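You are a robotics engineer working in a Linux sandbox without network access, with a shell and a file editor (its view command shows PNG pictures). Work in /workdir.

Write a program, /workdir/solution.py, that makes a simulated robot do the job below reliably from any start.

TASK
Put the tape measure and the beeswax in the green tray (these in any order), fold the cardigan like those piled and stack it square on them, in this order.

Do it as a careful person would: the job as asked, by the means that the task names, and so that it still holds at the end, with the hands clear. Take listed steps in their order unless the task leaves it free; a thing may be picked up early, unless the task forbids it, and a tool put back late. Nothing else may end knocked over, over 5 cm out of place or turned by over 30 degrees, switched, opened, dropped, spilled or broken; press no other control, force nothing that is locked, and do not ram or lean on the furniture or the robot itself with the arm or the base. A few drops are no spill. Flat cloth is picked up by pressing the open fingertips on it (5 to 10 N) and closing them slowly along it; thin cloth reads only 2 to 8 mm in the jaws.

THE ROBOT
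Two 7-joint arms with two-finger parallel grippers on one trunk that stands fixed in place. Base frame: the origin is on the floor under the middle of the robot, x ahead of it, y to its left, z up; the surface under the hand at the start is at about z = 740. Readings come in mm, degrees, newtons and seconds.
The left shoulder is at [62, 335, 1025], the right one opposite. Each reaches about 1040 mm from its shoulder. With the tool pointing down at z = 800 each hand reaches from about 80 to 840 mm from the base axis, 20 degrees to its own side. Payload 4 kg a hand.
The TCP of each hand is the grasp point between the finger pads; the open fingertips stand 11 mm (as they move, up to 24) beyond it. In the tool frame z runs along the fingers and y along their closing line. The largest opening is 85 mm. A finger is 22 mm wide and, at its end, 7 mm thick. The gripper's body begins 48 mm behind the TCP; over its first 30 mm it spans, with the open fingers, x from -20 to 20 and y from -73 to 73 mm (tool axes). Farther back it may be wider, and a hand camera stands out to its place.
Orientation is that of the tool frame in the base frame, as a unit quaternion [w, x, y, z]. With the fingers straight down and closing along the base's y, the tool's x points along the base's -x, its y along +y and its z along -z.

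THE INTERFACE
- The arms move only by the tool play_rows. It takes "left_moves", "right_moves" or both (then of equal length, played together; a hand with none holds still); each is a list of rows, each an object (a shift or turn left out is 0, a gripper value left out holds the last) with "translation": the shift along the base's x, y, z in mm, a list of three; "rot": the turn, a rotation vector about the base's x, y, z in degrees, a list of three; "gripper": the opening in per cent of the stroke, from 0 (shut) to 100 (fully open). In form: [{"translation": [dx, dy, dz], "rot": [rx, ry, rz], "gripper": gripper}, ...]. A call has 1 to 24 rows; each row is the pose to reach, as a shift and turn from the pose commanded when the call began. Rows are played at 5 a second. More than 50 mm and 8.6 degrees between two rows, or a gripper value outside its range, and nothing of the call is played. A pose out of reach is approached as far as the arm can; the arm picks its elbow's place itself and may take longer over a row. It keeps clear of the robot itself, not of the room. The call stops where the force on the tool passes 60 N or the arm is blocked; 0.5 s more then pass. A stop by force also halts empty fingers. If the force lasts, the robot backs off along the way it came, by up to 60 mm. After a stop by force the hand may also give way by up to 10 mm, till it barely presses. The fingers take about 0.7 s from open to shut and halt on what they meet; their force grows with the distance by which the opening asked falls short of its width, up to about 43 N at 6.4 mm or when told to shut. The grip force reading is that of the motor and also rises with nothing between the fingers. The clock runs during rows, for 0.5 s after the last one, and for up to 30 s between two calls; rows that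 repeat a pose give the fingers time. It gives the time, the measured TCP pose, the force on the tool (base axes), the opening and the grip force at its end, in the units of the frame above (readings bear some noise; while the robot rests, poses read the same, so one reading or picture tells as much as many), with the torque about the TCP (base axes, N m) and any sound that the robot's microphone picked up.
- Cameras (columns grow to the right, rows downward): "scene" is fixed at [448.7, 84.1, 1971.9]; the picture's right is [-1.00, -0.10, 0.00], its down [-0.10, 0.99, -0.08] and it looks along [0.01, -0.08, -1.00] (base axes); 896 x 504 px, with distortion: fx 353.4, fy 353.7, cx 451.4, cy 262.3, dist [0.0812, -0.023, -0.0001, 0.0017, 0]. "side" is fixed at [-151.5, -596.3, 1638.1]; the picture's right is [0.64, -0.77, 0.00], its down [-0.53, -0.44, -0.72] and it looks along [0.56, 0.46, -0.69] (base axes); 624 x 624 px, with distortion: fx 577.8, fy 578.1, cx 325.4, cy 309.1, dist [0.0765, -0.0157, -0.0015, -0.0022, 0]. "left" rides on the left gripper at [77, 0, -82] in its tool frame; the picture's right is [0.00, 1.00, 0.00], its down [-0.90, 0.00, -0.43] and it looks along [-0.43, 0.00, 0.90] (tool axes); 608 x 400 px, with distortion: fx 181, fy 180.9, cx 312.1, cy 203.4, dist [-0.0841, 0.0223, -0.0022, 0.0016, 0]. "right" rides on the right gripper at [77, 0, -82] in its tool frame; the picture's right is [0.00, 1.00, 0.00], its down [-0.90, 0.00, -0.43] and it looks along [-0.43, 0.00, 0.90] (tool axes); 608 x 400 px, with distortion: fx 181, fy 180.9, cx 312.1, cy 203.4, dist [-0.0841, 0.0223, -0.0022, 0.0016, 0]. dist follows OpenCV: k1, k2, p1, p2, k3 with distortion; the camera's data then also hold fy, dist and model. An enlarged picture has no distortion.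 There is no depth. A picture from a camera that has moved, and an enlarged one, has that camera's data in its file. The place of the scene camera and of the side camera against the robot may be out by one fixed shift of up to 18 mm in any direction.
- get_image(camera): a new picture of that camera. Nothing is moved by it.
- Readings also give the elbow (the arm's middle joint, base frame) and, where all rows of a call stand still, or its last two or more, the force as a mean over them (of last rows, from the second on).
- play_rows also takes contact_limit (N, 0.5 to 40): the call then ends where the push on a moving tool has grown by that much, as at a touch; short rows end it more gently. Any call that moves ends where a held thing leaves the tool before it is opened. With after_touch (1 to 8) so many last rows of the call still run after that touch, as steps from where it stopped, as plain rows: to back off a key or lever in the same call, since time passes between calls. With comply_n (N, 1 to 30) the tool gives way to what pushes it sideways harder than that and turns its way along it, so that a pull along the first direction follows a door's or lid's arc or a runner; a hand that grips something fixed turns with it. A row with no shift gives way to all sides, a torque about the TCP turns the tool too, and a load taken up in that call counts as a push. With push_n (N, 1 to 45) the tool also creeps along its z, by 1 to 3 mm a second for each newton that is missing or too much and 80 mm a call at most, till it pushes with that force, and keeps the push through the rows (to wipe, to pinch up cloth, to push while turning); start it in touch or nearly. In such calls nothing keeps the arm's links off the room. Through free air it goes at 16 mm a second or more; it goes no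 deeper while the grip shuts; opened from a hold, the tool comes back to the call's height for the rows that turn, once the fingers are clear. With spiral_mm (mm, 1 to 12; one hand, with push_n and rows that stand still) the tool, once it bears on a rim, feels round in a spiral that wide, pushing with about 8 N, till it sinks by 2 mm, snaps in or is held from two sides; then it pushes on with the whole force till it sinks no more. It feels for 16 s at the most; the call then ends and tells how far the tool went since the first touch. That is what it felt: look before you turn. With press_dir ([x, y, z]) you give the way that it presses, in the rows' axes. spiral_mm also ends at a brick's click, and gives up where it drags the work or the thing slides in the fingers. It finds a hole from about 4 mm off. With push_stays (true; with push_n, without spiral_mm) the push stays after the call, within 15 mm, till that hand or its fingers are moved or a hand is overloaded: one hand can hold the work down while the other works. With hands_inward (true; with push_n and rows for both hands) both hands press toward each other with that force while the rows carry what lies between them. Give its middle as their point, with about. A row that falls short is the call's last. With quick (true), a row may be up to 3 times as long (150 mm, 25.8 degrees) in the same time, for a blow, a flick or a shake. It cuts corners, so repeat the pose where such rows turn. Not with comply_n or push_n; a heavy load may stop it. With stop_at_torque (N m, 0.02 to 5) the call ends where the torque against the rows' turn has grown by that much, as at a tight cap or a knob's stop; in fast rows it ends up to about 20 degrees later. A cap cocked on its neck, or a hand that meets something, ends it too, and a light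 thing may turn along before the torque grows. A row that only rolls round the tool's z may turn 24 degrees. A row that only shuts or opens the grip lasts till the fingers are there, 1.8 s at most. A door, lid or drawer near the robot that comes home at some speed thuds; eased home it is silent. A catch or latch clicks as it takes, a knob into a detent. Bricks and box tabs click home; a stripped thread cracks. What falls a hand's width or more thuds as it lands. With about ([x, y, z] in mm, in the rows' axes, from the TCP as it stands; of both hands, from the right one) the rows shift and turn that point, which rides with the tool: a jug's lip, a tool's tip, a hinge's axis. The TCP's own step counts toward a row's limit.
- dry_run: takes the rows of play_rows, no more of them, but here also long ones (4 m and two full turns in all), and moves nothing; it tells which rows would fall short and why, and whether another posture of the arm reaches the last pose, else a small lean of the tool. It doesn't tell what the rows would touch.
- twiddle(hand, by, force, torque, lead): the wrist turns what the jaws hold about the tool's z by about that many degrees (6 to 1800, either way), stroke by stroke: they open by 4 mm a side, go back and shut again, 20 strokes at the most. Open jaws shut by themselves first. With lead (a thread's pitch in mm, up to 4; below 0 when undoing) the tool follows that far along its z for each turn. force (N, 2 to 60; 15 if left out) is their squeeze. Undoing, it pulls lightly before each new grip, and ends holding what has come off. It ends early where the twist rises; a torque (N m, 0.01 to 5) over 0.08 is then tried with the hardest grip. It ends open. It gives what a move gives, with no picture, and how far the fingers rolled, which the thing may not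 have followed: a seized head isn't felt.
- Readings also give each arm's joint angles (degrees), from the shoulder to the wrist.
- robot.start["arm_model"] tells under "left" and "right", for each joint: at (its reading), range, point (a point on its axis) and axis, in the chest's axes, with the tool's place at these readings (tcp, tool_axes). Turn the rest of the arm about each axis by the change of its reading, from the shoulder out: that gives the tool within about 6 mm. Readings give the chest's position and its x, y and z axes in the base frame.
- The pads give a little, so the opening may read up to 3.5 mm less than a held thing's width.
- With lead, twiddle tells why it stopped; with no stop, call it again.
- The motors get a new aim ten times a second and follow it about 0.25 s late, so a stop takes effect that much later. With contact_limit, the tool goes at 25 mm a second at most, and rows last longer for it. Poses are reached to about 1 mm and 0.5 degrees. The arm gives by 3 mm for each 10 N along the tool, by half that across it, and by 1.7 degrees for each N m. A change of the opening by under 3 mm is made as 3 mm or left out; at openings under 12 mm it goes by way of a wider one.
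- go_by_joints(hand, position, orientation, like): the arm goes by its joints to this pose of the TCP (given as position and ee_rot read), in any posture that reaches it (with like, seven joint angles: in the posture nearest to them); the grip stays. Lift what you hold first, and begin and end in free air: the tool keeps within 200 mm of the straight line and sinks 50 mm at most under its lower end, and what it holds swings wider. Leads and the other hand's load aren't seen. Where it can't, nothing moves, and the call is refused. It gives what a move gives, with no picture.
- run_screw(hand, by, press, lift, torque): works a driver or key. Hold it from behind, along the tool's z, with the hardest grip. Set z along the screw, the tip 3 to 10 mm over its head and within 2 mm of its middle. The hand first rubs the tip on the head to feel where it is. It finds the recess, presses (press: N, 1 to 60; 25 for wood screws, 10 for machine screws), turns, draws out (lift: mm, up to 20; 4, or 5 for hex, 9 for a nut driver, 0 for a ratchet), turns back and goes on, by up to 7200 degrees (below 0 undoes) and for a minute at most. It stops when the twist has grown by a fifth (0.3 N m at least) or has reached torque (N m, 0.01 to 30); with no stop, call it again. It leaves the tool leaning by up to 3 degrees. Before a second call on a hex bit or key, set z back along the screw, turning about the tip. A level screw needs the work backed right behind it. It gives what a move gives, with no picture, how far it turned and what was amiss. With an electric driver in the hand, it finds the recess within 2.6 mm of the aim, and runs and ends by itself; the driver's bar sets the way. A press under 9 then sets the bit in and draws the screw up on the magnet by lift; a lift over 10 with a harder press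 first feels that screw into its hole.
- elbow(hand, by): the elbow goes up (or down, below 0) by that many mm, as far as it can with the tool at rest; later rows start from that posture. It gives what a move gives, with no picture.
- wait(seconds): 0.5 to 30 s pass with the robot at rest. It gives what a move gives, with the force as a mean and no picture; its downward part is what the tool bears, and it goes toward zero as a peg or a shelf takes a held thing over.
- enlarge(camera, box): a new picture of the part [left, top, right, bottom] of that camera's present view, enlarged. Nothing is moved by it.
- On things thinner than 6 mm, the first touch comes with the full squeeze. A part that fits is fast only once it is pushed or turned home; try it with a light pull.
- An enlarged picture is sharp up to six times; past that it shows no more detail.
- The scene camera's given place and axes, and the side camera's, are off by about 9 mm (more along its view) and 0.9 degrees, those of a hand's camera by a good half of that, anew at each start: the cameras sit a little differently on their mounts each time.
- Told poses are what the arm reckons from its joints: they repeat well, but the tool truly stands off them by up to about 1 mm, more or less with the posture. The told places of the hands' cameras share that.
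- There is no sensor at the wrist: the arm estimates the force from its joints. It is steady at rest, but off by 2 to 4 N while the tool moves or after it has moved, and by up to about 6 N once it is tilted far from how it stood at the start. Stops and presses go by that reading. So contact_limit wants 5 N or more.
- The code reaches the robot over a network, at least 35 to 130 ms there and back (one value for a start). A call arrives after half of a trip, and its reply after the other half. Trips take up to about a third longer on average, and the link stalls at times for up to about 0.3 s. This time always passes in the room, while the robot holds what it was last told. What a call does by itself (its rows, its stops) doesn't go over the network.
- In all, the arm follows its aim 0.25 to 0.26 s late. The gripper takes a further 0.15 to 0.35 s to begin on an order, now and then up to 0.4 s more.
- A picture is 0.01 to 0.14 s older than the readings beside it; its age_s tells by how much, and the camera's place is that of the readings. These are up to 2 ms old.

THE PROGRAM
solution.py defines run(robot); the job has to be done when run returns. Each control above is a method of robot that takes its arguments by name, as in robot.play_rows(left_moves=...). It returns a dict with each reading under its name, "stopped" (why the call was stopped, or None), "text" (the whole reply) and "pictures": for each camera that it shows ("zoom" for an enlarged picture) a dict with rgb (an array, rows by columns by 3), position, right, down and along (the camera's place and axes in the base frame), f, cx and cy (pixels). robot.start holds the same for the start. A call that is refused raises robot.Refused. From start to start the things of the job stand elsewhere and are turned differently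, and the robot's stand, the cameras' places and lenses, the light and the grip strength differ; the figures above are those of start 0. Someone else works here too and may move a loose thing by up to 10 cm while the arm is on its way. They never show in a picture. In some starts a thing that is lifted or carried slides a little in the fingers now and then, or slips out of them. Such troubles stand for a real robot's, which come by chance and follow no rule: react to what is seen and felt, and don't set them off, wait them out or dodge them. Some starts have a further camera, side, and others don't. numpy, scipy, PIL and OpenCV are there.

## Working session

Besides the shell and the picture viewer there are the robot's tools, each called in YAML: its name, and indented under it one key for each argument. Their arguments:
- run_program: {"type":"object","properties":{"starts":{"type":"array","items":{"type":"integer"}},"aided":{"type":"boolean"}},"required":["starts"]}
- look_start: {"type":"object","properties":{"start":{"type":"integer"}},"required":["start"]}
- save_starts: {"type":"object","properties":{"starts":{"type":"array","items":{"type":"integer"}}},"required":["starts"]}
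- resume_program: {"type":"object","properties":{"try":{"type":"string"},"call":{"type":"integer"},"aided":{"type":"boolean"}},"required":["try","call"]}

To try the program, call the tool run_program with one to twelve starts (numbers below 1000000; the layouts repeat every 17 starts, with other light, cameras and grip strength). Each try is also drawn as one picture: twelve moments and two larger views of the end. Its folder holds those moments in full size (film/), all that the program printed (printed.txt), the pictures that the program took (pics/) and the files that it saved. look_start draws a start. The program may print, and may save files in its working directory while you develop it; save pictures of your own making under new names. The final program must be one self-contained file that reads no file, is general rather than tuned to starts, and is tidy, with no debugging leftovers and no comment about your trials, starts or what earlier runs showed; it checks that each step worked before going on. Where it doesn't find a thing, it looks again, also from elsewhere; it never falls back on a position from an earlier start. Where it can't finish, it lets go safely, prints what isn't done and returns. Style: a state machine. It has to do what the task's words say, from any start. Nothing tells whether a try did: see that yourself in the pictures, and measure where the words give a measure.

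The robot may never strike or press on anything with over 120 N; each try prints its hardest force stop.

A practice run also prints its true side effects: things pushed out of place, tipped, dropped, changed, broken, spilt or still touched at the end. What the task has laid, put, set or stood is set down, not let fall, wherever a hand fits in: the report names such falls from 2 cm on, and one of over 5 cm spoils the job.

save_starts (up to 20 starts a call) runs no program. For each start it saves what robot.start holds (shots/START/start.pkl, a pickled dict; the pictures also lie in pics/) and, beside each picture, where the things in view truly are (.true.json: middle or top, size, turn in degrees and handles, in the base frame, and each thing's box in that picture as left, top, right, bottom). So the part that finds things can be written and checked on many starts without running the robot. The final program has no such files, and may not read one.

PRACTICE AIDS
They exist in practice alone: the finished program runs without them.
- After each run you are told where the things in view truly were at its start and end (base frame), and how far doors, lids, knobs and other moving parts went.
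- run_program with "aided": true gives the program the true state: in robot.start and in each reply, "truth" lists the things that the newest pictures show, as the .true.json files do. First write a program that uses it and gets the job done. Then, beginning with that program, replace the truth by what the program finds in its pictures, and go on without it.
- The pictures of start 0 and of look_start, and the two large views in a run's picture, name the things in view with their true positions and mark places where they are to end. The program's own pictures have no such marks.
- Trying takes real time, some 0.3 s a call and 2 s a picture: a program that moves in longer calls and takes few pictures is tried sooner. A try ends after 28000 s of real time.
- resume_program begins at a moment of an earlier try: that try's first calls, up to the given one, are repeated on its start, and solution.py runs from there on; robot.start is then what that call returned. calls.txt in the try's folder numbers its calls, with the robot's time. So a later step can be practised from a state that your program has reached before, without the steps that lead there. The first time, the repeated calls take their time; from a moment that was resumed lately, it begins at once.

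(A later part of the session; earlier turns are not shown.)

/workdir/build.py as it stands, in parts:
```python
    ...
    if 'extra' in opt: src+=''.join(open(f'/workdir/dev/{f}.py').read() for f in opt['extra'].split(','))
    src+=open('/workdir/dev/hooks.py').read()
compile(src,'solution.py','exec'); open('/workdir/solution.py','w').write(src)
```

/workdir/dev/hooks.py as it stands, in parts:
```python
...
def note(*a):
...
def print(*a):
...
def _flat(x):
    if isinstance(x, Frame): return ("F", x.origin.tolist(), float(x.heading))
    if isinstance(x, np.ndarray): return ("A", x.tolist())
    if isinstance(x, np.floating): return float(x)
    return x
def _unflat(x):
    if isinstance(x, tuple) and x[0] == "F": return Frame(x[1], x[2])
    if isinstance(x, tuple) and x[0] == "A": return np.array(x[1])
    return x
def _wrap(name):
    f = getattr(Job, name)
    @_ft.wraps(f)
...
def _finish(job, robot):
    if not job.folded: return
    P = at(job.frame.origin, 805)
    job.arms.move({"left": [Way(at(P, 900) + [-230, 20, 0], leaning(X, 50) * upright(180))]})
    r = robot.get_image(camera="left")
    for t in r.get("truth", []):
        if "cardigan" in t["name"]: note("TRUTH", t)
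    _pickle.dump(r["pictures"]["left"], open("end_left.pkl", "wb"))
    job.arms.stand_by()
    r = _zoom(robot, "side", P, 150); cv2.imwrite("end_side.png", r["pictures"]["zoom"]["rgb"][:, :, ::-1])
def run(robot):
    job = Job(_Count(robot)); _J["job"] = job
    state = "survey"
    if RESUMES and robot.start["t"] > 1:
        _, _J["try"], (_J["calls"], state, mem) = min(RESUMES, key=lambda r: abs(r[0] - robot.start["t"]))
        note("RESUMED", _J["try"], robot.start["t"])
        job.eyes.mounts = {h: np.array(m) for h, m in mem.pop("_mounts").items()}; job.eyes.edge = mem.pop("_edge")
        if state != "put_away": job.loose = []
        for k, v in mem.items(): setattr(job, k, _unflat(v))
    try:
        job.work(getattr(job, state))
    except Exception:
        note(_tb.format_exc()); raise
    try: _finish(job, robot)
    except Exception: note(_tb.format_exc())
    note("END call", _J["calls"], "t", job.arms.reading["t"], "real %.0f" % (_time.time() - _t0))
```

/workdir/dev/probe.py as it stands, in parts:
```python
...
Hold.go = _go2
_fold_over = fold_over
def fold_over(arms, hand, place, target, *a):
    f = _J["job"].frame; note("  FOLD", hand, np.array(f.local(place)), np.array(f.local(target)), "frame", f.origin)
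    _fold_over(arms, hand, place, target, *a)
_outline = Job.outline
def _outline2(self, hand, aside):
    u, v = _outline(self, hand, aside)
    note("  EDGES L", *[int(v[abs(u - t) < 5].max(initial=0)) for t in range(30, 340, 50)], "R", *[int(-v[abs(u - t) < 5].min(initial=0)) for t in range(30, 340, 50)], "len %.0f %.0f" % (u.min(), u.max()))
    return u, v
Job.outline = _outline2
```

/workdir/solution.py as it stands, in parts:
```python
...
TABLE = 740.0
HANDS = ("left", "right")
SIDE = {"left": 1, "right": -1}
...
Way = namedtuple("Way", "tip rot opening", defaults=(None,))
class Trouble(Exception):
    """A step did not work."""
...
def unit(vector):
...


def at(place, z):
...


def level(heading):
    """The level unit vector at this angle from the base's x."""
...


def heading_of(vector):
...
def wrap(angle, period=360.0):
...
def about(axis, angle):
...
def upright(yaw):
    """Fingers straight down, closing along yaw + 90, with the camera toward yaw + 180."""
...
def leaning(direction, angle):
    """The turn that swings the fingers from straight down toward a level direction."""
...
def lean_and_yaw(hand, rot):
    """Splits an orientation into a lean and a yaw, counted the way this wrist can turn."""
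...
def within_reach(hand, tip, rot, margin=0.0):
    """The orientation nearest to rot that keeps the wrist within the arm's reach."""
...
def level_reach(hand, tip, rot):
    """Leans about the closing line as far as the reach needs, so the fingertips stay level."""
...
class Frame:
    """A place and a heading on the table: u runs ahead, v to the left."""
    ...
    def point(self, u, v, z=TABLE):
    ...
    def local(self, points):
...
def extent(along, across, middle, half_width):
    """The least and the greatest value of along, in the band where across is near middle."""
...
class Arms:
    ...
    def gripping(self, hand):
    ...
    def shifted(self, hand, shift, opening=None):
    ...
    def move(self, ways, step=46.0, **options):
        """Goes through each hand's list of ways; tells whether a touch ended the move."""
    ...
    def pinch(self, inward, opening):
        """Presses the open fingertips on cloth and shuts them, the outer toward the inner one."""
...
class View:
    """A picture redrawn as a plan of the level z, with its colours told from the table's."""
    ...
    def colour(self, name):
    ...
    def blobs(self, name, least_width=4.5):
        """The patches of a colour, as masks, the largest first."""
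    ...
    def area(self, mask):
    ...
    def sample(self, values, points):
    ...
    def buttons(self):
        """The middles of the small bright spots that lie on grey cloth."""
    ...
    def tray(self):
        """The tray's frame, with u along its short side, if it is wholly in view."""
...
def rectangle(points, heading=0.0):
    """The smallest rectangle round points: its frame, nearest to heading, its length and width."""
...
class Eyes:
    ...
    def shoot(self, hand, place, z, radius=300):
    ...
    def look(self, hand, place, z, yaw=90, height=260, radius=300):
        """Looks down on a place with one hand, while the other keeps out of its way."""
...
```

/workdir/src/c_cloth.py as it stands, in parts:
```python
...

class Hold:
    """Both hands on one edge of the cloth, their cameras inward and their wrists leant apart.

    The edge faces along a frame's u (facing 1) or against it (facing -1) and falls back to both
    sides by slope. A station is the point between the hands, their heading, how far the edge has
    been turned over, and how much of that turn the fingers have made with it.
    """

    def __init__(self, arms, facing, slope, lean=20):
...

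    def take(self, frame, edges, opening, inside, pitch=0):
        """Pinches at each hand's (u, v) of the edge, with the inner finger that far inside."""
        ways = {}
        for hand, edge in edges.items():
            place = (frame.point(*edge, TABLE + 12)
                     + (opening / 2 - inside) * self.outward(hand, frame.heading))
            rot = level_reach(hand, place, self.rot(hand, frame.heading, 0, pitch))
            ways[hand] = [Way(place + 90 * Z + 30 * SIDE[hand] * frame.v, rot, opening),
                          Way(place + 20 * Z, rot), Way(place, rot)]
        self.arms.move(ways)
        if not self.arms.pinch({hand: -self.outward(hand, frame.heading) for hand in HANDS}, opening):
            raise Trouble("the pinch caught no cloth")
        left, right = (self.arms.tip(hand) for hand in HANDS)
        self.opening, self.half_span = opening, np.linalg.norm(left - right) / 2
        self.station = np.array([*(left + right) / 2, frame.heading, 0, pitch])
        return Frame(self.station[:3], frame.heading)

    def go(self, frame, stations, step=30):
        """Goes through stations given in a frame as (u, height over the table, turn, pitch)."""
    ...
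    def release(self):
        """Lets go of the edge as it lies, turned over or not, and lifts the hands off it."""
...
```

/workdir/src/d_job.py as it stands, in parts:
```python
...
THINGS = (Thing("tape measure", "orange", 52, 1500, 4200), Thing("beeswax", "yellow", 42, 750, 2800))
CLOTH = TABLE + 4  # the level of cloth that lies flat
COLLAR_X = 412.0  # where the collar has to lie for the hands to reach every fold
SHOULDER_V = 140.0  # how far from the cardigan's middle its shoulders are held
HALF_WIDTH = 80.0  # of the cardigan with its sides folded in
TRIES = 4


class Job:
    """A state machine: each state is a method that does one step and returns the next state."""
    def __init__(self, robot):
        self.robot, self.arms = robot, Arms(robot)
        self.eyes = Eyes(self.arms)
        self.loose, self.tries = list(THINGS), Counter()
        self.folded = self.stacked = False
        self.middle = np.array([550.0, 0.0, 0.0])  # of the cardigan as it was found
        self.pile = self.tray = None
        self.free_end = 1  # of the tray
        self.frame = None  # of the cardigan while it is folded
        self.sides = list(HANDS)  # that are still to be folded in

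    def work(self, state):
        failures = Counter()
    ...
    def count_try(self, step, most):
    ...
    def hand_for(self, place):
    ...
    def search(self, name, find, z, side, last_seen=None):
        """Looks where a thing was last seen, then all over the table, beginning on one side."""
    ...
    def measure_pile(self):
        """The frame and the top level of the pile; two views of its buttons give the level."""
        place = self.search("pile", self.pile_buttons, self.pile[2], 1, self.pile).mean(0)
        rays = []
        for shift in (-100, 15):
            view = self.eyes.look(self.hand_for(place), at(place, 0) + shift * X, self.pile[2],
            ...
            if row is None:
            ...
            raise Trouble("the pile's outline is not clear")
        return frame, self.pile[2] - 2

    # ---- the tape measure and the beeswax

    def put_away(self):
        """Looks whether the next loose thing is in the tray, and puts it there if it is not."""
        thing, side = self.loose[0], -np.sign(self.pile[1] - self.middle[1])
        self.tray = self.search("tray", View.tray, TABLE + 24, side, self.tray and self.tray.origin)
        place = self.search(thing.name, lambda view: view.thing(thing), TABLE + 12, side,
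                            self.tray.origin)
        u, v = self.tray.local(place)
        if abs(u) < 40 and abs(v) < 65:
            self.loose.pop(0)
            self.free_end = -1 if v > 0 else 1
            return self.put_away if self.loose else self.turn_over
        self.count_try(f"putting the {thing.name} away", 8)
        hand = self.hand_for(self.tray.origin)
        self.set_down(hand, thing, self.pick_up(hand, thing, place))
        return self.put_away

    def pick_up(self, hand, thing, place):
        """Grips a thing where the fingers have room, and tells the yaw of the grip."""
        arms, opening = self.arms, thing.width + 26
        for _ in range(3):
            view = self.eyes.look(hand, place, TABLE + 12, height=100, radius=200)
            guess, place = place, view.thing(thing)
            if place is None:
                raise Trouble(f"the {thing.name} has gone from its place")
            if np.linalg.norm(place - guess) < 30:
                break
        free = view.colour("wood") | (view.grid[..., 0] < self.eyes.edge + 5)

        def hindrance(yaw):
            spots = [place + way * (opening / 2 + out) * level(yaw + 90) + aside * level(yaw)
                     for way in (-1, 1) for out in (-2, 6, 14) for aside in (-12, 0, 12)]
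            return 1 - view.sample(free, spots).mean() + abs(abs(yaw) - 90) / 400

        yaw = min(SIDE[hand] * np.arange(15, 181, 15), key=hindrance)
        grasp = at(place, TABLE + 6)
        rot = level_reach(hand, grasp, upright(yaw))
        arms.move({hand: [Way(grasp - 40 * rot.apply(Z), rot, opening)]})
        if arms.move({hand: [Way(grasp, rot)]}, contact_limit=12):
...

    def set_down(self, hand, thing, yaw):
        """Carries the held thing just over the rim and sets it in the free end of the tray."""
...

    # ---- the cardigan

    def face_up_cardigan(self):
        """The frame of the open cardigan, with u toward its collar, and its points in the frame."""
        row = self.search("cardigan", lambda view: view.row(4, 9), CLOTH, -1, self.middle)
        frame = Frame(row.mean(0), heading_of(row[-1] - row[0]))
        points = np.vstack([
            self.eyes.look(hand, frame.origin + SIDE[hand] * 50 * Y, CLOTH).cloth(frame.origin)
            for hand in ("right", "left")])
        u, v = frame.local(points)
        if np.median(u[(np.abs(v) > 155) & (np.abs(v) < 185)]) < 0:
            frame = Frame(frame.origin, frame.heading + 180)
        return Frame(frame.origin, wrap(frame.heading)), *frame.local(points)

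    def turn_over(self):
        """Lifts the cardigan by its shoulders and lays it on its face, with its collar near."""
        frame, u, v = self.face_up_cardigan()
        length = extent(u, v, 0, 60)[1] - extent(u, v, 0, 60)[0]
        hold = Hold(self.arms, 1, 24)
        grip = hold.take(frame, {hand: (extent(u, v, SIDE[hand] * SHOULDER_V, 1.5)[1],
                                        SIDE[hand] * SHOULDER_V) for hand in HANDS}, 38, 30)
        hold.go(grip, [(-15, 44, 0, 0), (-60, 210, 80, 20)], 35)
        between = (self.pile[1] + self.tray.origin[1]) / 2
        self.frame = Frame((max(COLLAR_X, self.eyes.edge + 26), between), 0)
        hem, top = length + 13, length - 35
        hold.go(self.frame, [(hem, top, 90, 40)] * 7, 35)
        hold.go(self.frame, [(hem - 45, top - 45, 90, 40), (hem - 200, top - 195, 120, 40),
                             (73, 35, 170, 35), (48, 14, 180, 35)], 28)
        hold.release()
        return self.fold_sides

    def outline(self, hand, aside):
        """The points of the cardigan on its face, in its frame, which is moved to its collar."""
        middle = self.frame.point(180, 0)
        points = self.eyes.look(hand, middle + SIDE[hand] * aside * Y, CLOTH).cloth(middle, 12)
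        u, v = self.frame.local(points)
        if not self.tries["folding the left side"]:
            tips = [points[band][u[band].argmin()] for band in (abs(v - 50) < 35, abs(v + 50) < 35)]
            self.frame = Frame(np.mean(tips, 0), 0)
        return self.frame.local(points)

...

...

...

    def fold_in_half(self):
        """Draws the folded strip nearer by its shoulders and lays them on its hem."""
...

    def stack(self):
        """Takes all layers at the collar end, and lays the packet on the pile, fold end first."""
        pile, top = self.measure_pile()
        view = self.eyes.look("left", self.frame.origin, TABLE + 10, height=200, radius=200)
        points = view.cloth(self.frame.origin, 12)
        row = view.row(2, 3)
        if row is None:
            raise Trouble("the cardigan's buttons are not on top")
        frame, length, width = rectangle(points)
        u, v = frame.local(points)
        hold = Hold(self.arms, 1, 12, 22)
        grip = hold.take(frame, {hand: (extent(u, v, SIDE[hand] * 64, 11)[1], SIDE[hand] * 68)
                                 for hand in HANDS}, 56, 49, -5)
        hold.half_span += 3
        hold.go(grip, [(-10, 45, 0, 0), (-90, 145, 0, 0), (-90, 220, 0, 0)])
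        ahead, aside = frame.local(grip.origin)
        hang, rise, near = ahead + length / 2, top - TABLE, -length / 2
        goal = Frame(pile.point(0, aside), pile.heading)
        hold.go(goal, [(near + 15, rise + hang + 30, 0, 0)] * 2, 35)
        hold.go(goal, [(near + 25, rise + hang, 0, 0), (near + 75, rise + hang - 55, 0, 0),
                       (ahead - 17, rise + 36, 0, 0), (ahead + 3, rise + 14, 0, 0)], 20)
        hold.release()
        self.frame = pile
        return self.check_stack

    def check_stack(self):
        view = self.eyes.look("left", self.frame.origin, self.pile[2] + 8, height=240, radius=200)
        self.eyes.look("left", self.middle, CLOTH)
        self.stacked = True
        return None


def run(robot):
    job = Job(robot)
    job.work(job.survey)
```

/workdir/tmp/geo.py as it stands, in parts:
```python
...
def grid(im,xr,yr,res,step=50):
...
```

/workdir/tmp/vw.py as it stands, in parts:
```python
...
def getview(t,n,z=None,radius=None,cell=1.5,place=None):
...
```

View /workdir/tmp/b.png

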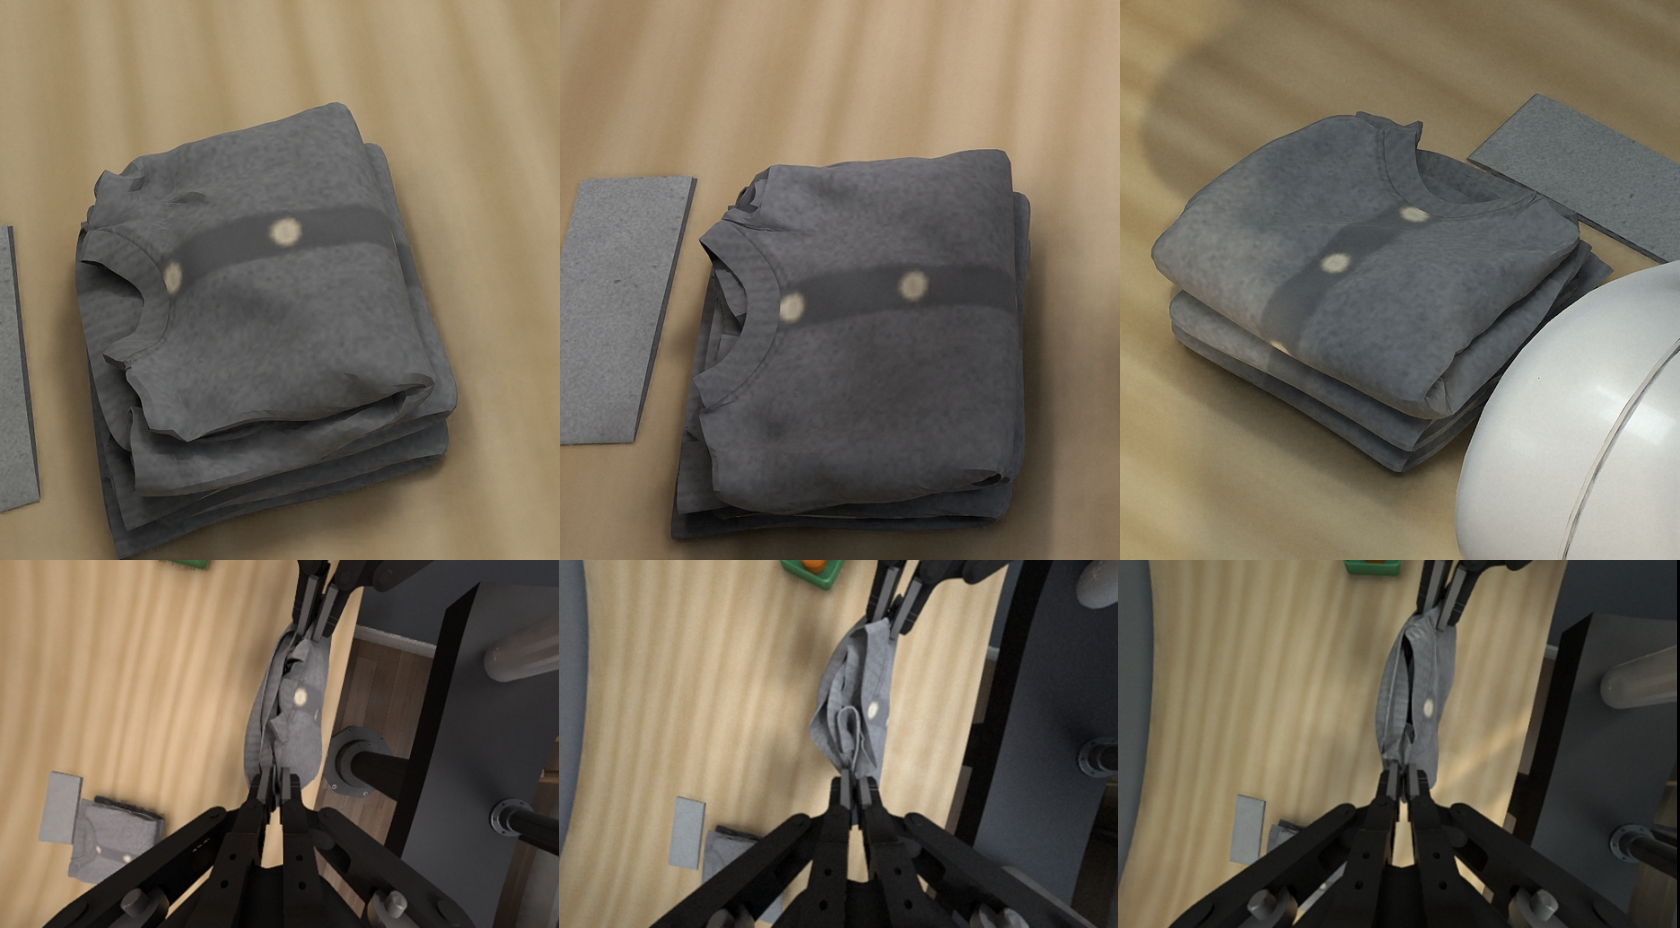

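```bash
cd /workdir; cp -r src tmp/src_020; python3 - <<'E'
s=open('src/c_cloth.py').read()
old=s[s.index('def fold_over'):s.index('class Hold')]
new='''def fold_over(arms, hand, place, target, yaws, height, opening, further=lambda: 0):
    """One hand pinches the cloth at place and lays it over to target, along an arc.

    Before it lets go, it draws the cloth on by as much as further() then asks for.
    """
    place, target = at(place, TABLE + 8), at(target, TABLE + 16)
    back, closing = unit(at(place - target, 0)), level(yaws[0] + 90)
    first = level_reach(hand, place, upright(yaws[0]))
    last = leaning(back, 15) * level_reach(hand, target, upright(yaws[1]))
    arms.move({hand: [Way(place + 66 * Z, first, opening), Way(place, first)]})
    if not arms.pinch({hand: -np.sign(closing @ back) * closing}, opening):
        raise Trouble("the pinch caught no cloth")
    start, turn = arms.tip(hand), (last * first.inv()).as_rotvec()
    count = int(6 + np.linalg.norm(target - start) / 45)
    arms.move({hand: [Way(start + (target - start) * (1 - np.cos(np.pi * k)) / 2
                          + height * np.sin(np.pi * k) * Z, Rot.from_rotvec(k * turn) * first)
                      for k in np.arange(1, count + 1) / count]})
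    more = further() if arms.gripping(hand) else 0
    if more > 5:
        arms.move({hand: [Way(target - k * more * back + up * Z, last)
                          for k, up in ((0.3, 12), (0.8, 12), (1, 0))]})
    arms.grip({hand: 25})
    arms.move({hand: [arms.shifted(hand, shift - 10 * back) for shift in ([-5, 0, 20], [-50, 0, 70])]})


'''
s=s.replace(old,new)
s=s.replace('''    def take(self, frame, edges, opening, inside, pitch=0):''','''    def take(self, frame, edges, opening, inside, pitch=0, floor=TABLE):''')
s=s.replace('''frame.point(*edge, TABLE + 12)''','''frame.point(*edge, floor + 12)''')
open('src/c_cloth.py','w').write(s)

s=open('src/d_job.py').read()
s=s.replace('''        self.pile = self.tray = None
        self.free_end = 1  # of the tray
        self.frame = None  # of the cardigan while it is folded
''','''        self.pile = self.tray = None
        self.free_end = 1  # of the tray
        self.frame = None  # of the cardigan while it is folded
        self.packet = None  # the folded cardigan's length and where the hands take it
        self.goal = None  # the frame of the pile's top
''')
old=s[s.index('    def put_away'):s.index('    def pick_up')]
new='''    def put_away(self):
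        """Looks whether the next loose thing is in the tray, and puts it there if it is not."""
        thing, side = self.loose[0], -np.sign(self.pile[1] - self.middle[1])
        self.tray = self.search("tray", View.tray, TABLE + 24, side, self.tray and self.tray.origin)
        hand = self.hand_for(self.tray.origin)
        view = self.eyes.look(hand, self.tray.origin, TABLE + 12, height=240, radius=340)
        if self.draw_off_tray(hand, view):
            return self.put_away
        place = view.thing(thing)
        if place is None:
            place = self.search(thing.name, lambda view: view.thing(thing), TABLE + 12, side)
        u, v = self.tray.local(place)
        if max(abs(u) - TRAY[0], abs(v) - TRAY[1]) + thing.width / 2 > 10:
            self.count_try(f"putting the {thing.name} away", 8)
            self.set_down(hand, thing, self.pick_up(hand, thing, place))
            return self.put_away
        self.loose.pop(0)
        self.free_end = -1 if v > 0 else 1
        if self.loose:
            return self.put_away
        return None if self.stacked else self.turn_over

    def draw_off_tray(self, hand, view):
        """Draws a sleeve that lies over the tray back to the cardigan; tells whether one did."""
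        u, v = self.tray.local(view.grid)
        outside = np.maximum(np.abs(u) - TRAY[0], np.abs(v) - TRAY[1])
        for cloth in view.blobs("grey", 15):
            near = cloth & (np.abs(outside - 60) < 10)
            if view.area(cloth & (outside < 0)) > 200 and view.area(near) > 400:
                self.count_try("drawing the sleeve off the tray", 3)
                place = at(view.grid[near].mean(0), 0)
                fold_over(self.arms, hand, place, place + 140 * unit(self.middle - place),
                          (SIDE[hand] * 135,) * 2, 60, 40)
                return True
        return False

'''
s=s.replace(old,new)
s=s.replace('''HALF_WIDTH = 80.0  # of the cardigan with its sides folded in
''','''HALF_WIDTH = 80.0  # of the cardigan with its sides folded in
TRAY = (49.0, 74.0)  # half its width and half its length, inside
''')
old=s[s.index('    # ---- the cardigan'):s.index('    def fold_in_half')]
new='''    # ---- the cardigan

    def open_cardigan(self, middle):
        """The points of the open cardigan, from one view of each side."""
        return np.vstack([self.eyes.look(hand, middle + SIDE[hand] * 50 * Y, CLOTH).cloth(middle, 12)
                          for hand in ("right", "left")])

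    def lay_anew(self, frame, points, facing, goal):
        """Lifts the cardigan by its shoulders and lays it out with its collar at goal.

        With its collar along the frame's u (facing 1) it is turned over on the way.
        """
        u, v = frame.local(points)
        length = np.ptp(extent(u, v, 0, 60))
        hold = Hold(self.arms, facing, 24)
        edges = {hand: (facing * extent(facing * u, v, SIDE[hand] * SHOULDER_V, 1.5)[1],
                        SIDE[hand] * SHOULDER_V) for hand in HANDS}
        grip = hold.take(frame, edges, 38, 30)
        turns, pitches = {1: ((120, 170, 180), (20, 40, 35)), -1: ((60, 10, 0), (0, 0, 0))}[facing]
        hold.go(grip, [(-15 * facing, 44, 0, 0), (-60 * facing, 210, 80, pitches[0])], 35)
        hem, top = length + 13, length - 35
        hold.go(goal, [(hem, top, 90, pitches[1])] * 7, 35)
        hold.go(goal, [(hem - 45, top - 45, 90, pitches[1]), (hem - 200, top - 195, turns[0], pitches[1]),
                       (73, 35, turns[1], pitches[2]), (48, 14, turns[2], pitches[2])], 28)
        hold.release()

    def turn_over(self):
        """Lays the cardigan on its face with its collar near, after a quarter turn if need be."""
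        row = self.search("cardigan", lambda view: view.row(4, 9), CLOTH, -1, self.middle)
        frame = Frame(row.mean(0), heading_of(row[-1] - row[0]))
        points = self.open_cardigan(frame.origin)
        u, v = frame.local(points)
        ends = [np.mean([extent(u, v, side * aside, 8) for side in (-1, 1)], 0) for aside in (48, 110)]
        collar = wrap(frame.heading + (0 if (ends[0] - ends[1]).sum() > 0 else 180))
        between = (self.pile[1] + self.tray.origin[1]) / 2
        if abs(collar) > 115:
            self.count_try("turning the cardigan round", 2)
            self.middle = np.array([self.eyes.edge + 195, between, 0])
            hem = np.sign(wrap(collar + 180)) * 90 if abs(collar) < 150 else np.sign(between) * 90
            self.lay_anew(Frame(frame.origin, wrap(collar + 180)), points, -1,
                          Frame(self.middle - 183 * level(hem), hem))
            return self.turn_over
        self.frame = Frame((max(COLLAR_X, self.eyes.edge + 26), between), 0)
        self.lay_anew(Frame(frame.origin, collar), points, 1, self.frame)
        return self.check_lay

    def check_lay(self):
        """Looks whether the cardigan lies flat on its face, and lays it out again if not."""
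        points = self.open_cardigan(self.frame.point(180, 0))
        u, v = self.frame.local(points)
        tips = np.array([points[band][u[band].argmin()] for band in (abs(v - 50) < 35, abs(v + 50) < 35)])
        ahead, aside = np.abs(tips[0] - tips[1])
        if ahead < 12 and 78 < aside < 115 and np.ptp(extent(u, v, 0, 60)) > 350:
            self.frame = Frame(tips.mean(0), 0)
        elif self.tries["laying out"] < 2:
            self.count_try("laying out", 2)
            self.lay_anew(self.frame, points, -1, self.frame)
            return self.check_lay
        return self.fold_sides

    def outline(self, hand, aside):
        """The points of the cardigan on its face, in its frame."""
        middle = self.frame.point(180, 0)
        return self.frame.local(
            self.eyes.look(hand, middle + SIDE[hand] * aside * Y, CLOTH).cloth(middle, 12))

    def fold_sides(self):
        """Makes the next fold that a side needs: the sleeve, the shoulder, then the lower part."""
        hand = self.sides[0]
        side = SIDE[hand]
        u, v = self.outline(hand, 50)
        v = side * v

        def fold(part, place, target, yaws, *how):
            self.count_try(f"folding the {hand} {part}", 5)
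            ends = [self.frame.point(along, side * aside) for along, aside in (place, target)]
            fold_over(self.arms, hand, *ends, side * np.array(yaws), *how)
            return self.fold_sides

        def too_wide():
            view = self.eyes.shoot(hand, self.frame.point(160, 0), TABLE + 14, 240)
            along, aside = self.frame.local(view.grid[view.colour("wood")])
            aside = side * aside[(np.abs(along - 160) < 25) & (side * aside > 50)]
            return min(2 * (np.sort(aside)[30] - HALF_WIDTH), 45) if len(aside) > 100 else 0

        if extent(v, u, 300, 65)[1] > 168:
            sleeve = (v > 150) & (u > 235)
            cuff = sleeve & (u > u[v > 160].max() - 25)
            place = (u[cuff].max() - 11, max(v[cuff].mean(), v[cuff].max() - 24))
            return fold("sleeve", place, (65, 40), (90, 148), 100, 34)
        if extent(v, u, 110, 50)[1] > HALF_WIDTH + 35:
            edge = extent(v, u, 112, 8)[1]
            return fold("shoulder", (112, edge - 17), (104, 2 * HALF_WIDTH + 25 - edge), (180, 180),
                        0.37 * edge, 42, too_wide)
        lower, earlier = u > 200, self.tries[f"folding the {hand} side"]
        if v[lower].max() > HALF_WIDTH + 14 + 4 * earlier:
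            along = min(u[lower & (v > v[lower].max() - 3)].mean(), 315)
            edge = extent(v, u, along, 11)[1]
            return fold("side", (along, edge + 2 - 4 * earlier),
                        (along, 2 * HALF_WIDTH + 10 - 12 * earlier - edge), (180, 180), 45, 34)
        self.sides.pop(0)
        return self.fold_sides if self.sides else self.fold_in_half

'''
s=s.replace(old,new)
old=s[s.index('    def stack'):s.index('def run(robot)')]
new='''    def stack(self):
        """Takes the folded cardigan from the table and lays it on the pile."""
        self.goal = self.measure_pile()
        view = self.eyes.look("left", self.frame.origin, TABLE + 10, height=200, radius=200)
        points = view.cloth(self.frame.origin, 12)
        if not len(view.buttons()):
            raise Trouble("the cardigan's buttons are not on top")
        self.frame, length, _ = rectangle(points)
        u, v = self.frame.local(points)
        self.packet = length, {hand: (extent(u, v, SIDE[hand] * 62, 11)[1], SIDE[hand] * 66)
                               for hand in HANDS}
        hold, grip = self.lift_packet(TABLE)
        view = self.eyes.shoot("left", grip.origin, CLOTH, 240)
        left_behind = [grip.point(ahead, aside) for ahead in (-30, -15, 0) for aside in range(-60, 61, 20)]
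        if view.sample(view.colour("grey"), left_behind).mean() > 0.35:
            hold.go(grip, [(-10, 45, 0, 0), (0, 12, 0, 0)])
            hold.release()
            raise Trouble("the hem was left on the table")
        hold.go(grip, [(-90, 220, 0, 0)])
        self.lay_packet(hold, grip, self.goal)
        return self.check_stack

    def lift_packet(self, floor):
        """Takes all layers at the collar end, and lifts them until the packet stands on its fold."""
        hold, rise = Hold(self.arms, 1, 12, 22), floor - TABLE
        grip = hold.take(self.frame, self.packet[1], 56, 49, -5, floor)
        hold.half_span += 3
        hold.go(grip, [(-10, rise + 45, 0, 0), (-90, rise + 145, 0, 0)])
        return hold, grip

    def lay_packet(self, hold, grip, goal):
        """Sets the packet's fold down on the pile, and draws the rest out flat toward the collar."""
        ahead, aside = self.frame.local(grip.origin)
        near, rise = -self.packet[0] / 2, self.pile[2] - TABLE
        hang, path = rise + ahead - near, Frame(goal.point(0, aside), goal.heading)
        hold.go(path, [(near + 5, hang + 30, 0, 0)] * 2, 35)
        hold.go(path, [(near + 13, hang, 0, 0), (near + 66, hang - 55, 0, 0),
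                       (ahead - 17, rise + 32, 0, 0), (ahead + 6, rise + 12, 0, 0)], 20)
        hold.release()
        self.frame = goal

    def check_stack(self):
        """Looks whether the packet lies square on the pile, and lays it again if it overhangs."""
        view = self.eyes.look("left", self.goal.origin, self.pile[2] + 18, height=240, radius=240)
        u, v = self.goal.local(view.cloth(self.goal.origin, 12))
        miss = np.array([u.max() + u.min(), v.max() + v.min()])
        if np.abs(miss).max() > 22:
            self.count_try("stacking", 2)
            goal = Frame(self.frame.point(*-miss), self.goal.heading)
            self.lay_packet(*self.lift_packet(self.pile[2]), goal)
            return self.check_stack
        if max(np.ptp(u), np.ptp(v)) > 215 or not (np.abs(self.goal.local(view.buttons())[1]) < 25).any():
            raise Trouble("the cardigan does not lie neatly on the pile")
        self.stacked, self.loose = True, list(THINGS)
        return self.put_away


'''
s=s.replace(old,new)
s=s.replace('''        """The frame and the top level of the pile; two views of its buttons give the level."""''','''        """The frame of the pile; two views of its buttons give the level of its top."""''')
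s=s.replace("        return frame, self.pile[2] - 2\n","        return frame\n")
open('src/d_job.py','w').write(s)

s=open('dev/probe.py').read()
s='''
_fold_over = fold_over
def fold_over(arms, hand, place, target, yaws, height, opening, further=lambda: 0):
    f = _J["job"].frame
    if f: note("  FOLD", hand, np.array(f.local(place)), np.array(f.local(target)), "frame", f.origin)
    def more():
        st = _J["state"]; _J["state"] = "held"
        m = further(); _J["state"] = st
        if m: note("  FURTHER", float(m))
        return m
    _fold_over(arms, hand, place, target, yaws, height, opening, more)
'''+s[s.index('_outline = Job.outline'):]
open('dev/probe.py','w').write(s)
E
cat > dev/pat.py <<'E'

def _truth(robot, tag):
    r = robot.get_image(camera="left")
    for t in r.get("truth", []):
        if "grey" in t["name"]: note(tag, t["corners"], t["top_z"])
def _pat(job, robot):
    arms, g = job.arms, job.goal
    for u in (-62, -10):
        ways = {}
        for h in HANDS:
            tip = g.point(u, SIDE[h] * 62, job.pile[2] + 70)
            rot = level_reach(h, tip, about(g.u, -SIDE[h] * -20) * upright(g.heading + SIDE[h] * 90)) if 0 else level_reach(h, tip, Hold(arms, 1, 0, 22).rot(h, g.heading, 0, 0))
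            ways[h] = [Way(tip + 40 * Z + 40 * SIDE[h] * Y, rot, 20), Way(tip, rot), Way(tip - 62 * Z, rot)]
        arms.move(ways, 25)
        arms.move({h: [arms.shifted(h, 70 * Z)] for h in HANDS}, 25)
    job.eyes.look("left", g.origin, job.pile[2] + 18, height=240, radius=240)
    _truth(robot, "PATTED")
E
python3 - <<'E'
s=open('/workdir/dev/hooks.py').read()
s=s.replace('''cv2.imwrite("end_side.png", r["pictures"]["zoom"]["rgb"][:, :, ::-1])
''','''cv2.imwrite("end_side.png", r["pictures"]["zoom"]["rgb"][:, :, ::-1])
    if "_pat" in globals() and job.stacked: _J["state"] = "patted"; _pat(job, robot)
''')
s=s.replace('''    if isinstance(x, np.floating): return float(x)
''','''    if isinstance(x, np.floating): return float(x)
    if isinstance(x, tuple): return ("T", [_flat(y) for y in x])
    if isinstance(x, dict): return ("D", {k: _flat(y) for k, y in x.items()})
''')
s=s.replace('''    if isinstance(x, tuple) and x[0] == "A": return np.array(x[1])
''','''    if isinstance(x, tuple) and x[0] == "A": return np.array(x[1])
    if isinstance(x, tuple) and x[0] == "T": return tuple(_unflat(y) for y in x[1])
    if isinstance(x, tuple) and x[0] == "D": return {k: _unflat(y) for k, y in x[1].items()}
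''')
open('/workdir/dev/hooks.py','w').write(s)
E
sed -i 's/+\[.survey.\]\]/+["survey","turn_over"]]/' build.py
python3 build.py extra=probe,pat; grep -n "^STATES" solution.py
cat > tmp/t1.py <<'E'
exec(open('/workdir/tmp/vw.py').read().split("if __name__")[0])
# finger directions and reach for the new holds
def show(tag,h,tip,rot):
    r=within_reach(h,tip,rot); print(tag,h,tip,'fingers',rot.apply(Z).round(2).tolist(),'forced %.0f'%np.degrees((r*rot.inv()).magnitude()),'yaw %.0f'%lean_and_yaw(h,r)[1],'wrist',tip-332*r.apply(Z))
H=Hold(None,-1,24)
g=Frame(np.array([535,-55,0])-183*level(-90),-90)
for fr,st in [(Frame((455,-55),6),(0,8,0,0)),(Frame((455,-55),6),(60,210,80,0)),(g,(379,331,90,0)),(g,(179,136,60,0)),(g,(48,14,0,0)),(Frame((412,0),0),(379,331,90,0))]:
    for h in HANDS:
        tip=fr.point(st[0],SIDE[h]*128,TABLE+st[1]); show(str(st),h,tip,H.rot(h,fr.heading,*st[2:]))
H=Hold(None,1,24); fr=Frame((535,80),90)
for st in [(0,8,0,0),(-60,210,80,20)]:
    for h in HANDS:
        tip=fr.point(st[0],SIDE[h]*135,TABLE+st[1]); show(str(st),h,tip,level_reach(h,tip,H.rot(h,fr.heading,*st[2:])))
E
python3 tmp/t1.py
```

```text
970:STATES=['check_lay', 'check_stack', 'fold_in_half', 'fold_sides', 'put_away', 'stack', 'survey', 'turn_over']
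(0, 8, 0, 0) left [441.6  72.3 748. ] fingers [-0.11, -0.33, -0.94] forced 0 yaw 72 wrist [ 476.7  180.3 1060. ]
(0, 8, 0, 0) right [ 468.4 -182.3  748. ] fingers [-0.17, 0.3, -0.94] forced 0 yaw -60 wrist [ 525.2 -280.6 1060. ]
(60, 210, 80, 0) left [501.3  78.6 950. ] fingers [0.03, -0.69, -0.72] forced 0 yaw 92 wrist [ 489.9  307.3 1190.3]
(60, 210, 80, 0) right [ 528.1 -176.   950. ] fingers [-0.11, 0.68, -0.72] forced 0 yaw -80 wrist [ 564.5 -402.2 1190.3]
(379, 331, 90, 0) left [ 663. -251. 1071.] fingers [-0.69, -0.0, -0.72] forced 67 yaw 22 wrist [ 627.3    2.  1283. ]
(379, 331, 90, 0) right [ 407. -251. 1071.] fingers [0.69, 0.0, -0.72] forced 0 yaw -180 wrist [ 176.4 -251.  1309.8]
(179, 136, 60, 0) left [663. -51. 876.] fingers [-0.64, 0.1, -0.76] forced 43 yaw -6 wrist [ 682.1   44.9 1193.3]
(179, 136, 60, 0) right [407. -51. 876.] fingers [0.64, 0.1, -0.76] forced 0 yaw -167 wrist [ 193.4  -85.8 1127.8]
(48, 14, 0, 0) left [663.  80. 754.] fingers [-0.31, 0.14, -0.94] forced 11 yaw -24 wrist [ 708.1   58.8 1082.2]
(48, 14, 0, 0) right [407.  80. 754.] fingers [0.31, 0.14, -0.94] forced 0 yaw -156 wrist [ 303.3   33.8 1066. ]
(379, 331, 90, 0) left [ 791.  128. 1071.] fingers [0.0, -0.69, -0.72] forced 14 yaw 95 wrist [ 714.6  365.7 1289.9]
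(379, 331, 90, 0) right [ 791. -128. 1071.] fingers [-0.0, 0.69, -0.72] forced 14 yaw -95 wrist [ 714.6 -365.7 1289.9]
(0, 8, 0, 0) left [400.  80. 748.] fingers [0.31, 0.14, -0.94] forced 0 yaw 204 wrist [ 296.3   33.8 1060. ]
(0, 8, 0, 0) right [670.  80. 748.] fingers [0.17, -0.06, -0.98] forced 0 yaw -24 wrist [ 614.   100.8 1074.6]
(-60, 210, 80, 20) left [400.  20. 950.] fingers [0.64, 0.36, -0.68] forced 0 yaw 185 wrist [ 186.4  -98.8 1174.7]
(-60, 210, 80, 20) right [670.  20. 950.] fingers [-0.06, 0.4, -0.91] forced 0 yaw -12 wrist [ 690.8 -112.7 1253.6]
```

```bash
cd /workdir; cat > tmp/t2.py <<'E'
exec(open('/workdir/tmp/vw.py').read().split("if __name__")[0])
import re
def views(t,name): return [f.split('/')[-1][1:3] for f in sorted(glob.glob(f'/workdir/runs/{t}/v*_{name}.pkl'))]
for t in ['020_start10','020_start2','020_start6','020_start9','021_start10','022_start9']:
    ns=views(t,'turn_over')
    if ns:
        row=getview(t+'/',ns[0]).row(4,9); frame=Frame(row.mean(0),heading_of(row[-1]-row[0]))
        points=np.vstack([getview(t+'/',n).cloth(frame.origin,12) for n in ns[-2:]]); u,v=frame.local(points)
        ends=[np.mean([extent(u,v,side*aside,8) for side in (-1,1)],0) for aside in (48,110)]
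        print(t,'collar',frame.heading,ends[0]-ends[1],'len',np.ptp(extent(u,v,0,60)))
        pts=getview(t+'/',views(t,'fold_sides')[0]); c=pts.grid.mean((0,1)); F=Frame((412,c[1]-50),0); points=pts.cloth(F.point(180,0),12); u,v=F.local(points)
        tips=np.array([points[band][u[band].argmin()] for band in (abs(v-50)<35,abs(v+50)<35)]); print('   tips',np.abs(tips[0]-tips[1]),np.ptp(extent(u,v,0,60)))
    L=open(f'/workdir/runs/{t}/log.txt').read().split('\n')
    for i,l in enumerate(L):
        m=re.match(r'\s+FOLD (\w+) \[(.*?)\] \[(.*?)\] frame \[(.*?)\]',l)
        if not m or float(m[2].split()[0])>200: continue
        side=SIDE[m[1]]; F=Frame(np.array(m[4].split(),float),0); n=next(x for x in L[i:i+8] if '_held' in x).split()[1][1:3]
        view=getview(t+'/',n,TABLE+14,240,place=F.point(160,0))
        along,aside=F.local(view.grid[view.colour('wood')]); aside=side*aside[(np.abs(along-160)<25)&(side*aside>50)]
        e=next(x for x in L[i:] if 'EDGES' in x).split(); print('   held',np.sort(aside)[30].round(),e[4:6] if side>0 else e[12:14])
    for n in views(t,'hang'):
        v=getview(t+'/',n); g=Frame(v.camera.place+[90,-v.camera.place[1]+v.grid.mean((0,1))[1],0],0)
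        print('   hang',v.sample(v.colour('grey'),[g.point(a,b) for a in (-30,-15,0) for b in range(-60,61,20)]).mean())
    for n in views(t,'check_stack')[:1]:
        v=getview(t+'/',n,811,240); g=Frame(v.grid.mean((0,1)),0); u,w=g.local(v.cloth(g.origin,12))
        print('   stack',g.origin,u.min(),u.max(),w.min(),w.max(),g.local(v.buttons()))
    for n in views(t,'stack')[3:4]: print('   packet buttons',len(getview(t+'/',n).buttons()))
E
python3 tmp/t2.py
```

```text
020_start10 collar -2.2987425659399157 [ 0.6 27.7] len 376.3521337460585
   tips [ 0. 90.] 366.0
   held 86.0 ['83', '87']
   held 87.0 ['91', '93']
   hang 0.23809524
   stack [637.  183.2   0. ] -86.99999999894669 84.00000000105331 -91.50000000019446 97.49999999980554 (array([-37.8,  26.6]), array([3.3, 1. ]))
   packet buttons 2
020_start2 collar 3.7656635978029755 [ 0.4 27. ] len 375.34822206736504
   tips [ 4.5 88.5] 364.5
   held 77.0 ['74', '68']
020_start6 collar 4.460670916200816 [-0.2 27.7] len 377.25414230654746
   tips [12. 81.] 360.0
   held 86.0 ['78', '78']
   held 87.0 ['85', '88']
   hang 0.5714286
   stack [788.7 234.4   0. ] -81.00000000027535 82.49999999972465 -93.0000000004371 94.4999999995629 (array([-21.2,  40. ]), array([ -7.7, -13.3]))
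   packet buttons 2
020_start9 collar 0.41890631722044175 [ 0.8 27.7] len 374.2942525472514
   tips [ 3.  88.5] 364.5
   held 98.0 ['96', '102']
   held 85.0 ['84', '87']
   hang 0.23809524
   stack [643.  391.6   0. ] -91.50000000068746 82.49999999931254 -93.00000000028899 103.49999999971101 (array([-37.4,  31.8]), array([1.5, 3.3]))
   packet buttons 2
   held 86.0 ['86', '98']
   held 90.0 ['88', '94']
   hang 0.48770252
   stack [637.8 183.6   0. ] -88.4999999992259 78.0000000007741 -93.00000000029397 116.99999999970603 (array([-40.9,  21.8]), array([-1.3, -6.4]))
   packet buttons 2
   held 77.0 ['75', '83']
   held 82.0 ['82', '87']
   hang 0.0
   stack [642.8 391.8   0. ] -94.49999999971351 79.50000000028649 -79.49999999958607 97.50000000041393 (array([-48.2,  26.4]), array([12.4, 10. ]))
   packet buttons 2
```

```bash
cd /workdir; python3 - <<'E'
s=open('src/d_job.py').read()
s=s.replace("for ahead in (-30, -15, 0)","for ahead in (0, 12, 24)").replace("if ahead < 12 and 78 < aside < 115","if ahead < 16 and 75 < aside < 115")
open('src/d_job.py','w').write(s)
E
python3 build.py extra=probe,pat; python3 -m pyflakes solution.py 2>&1 | head
```

```text
python3.13: No module named pyflakes
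```

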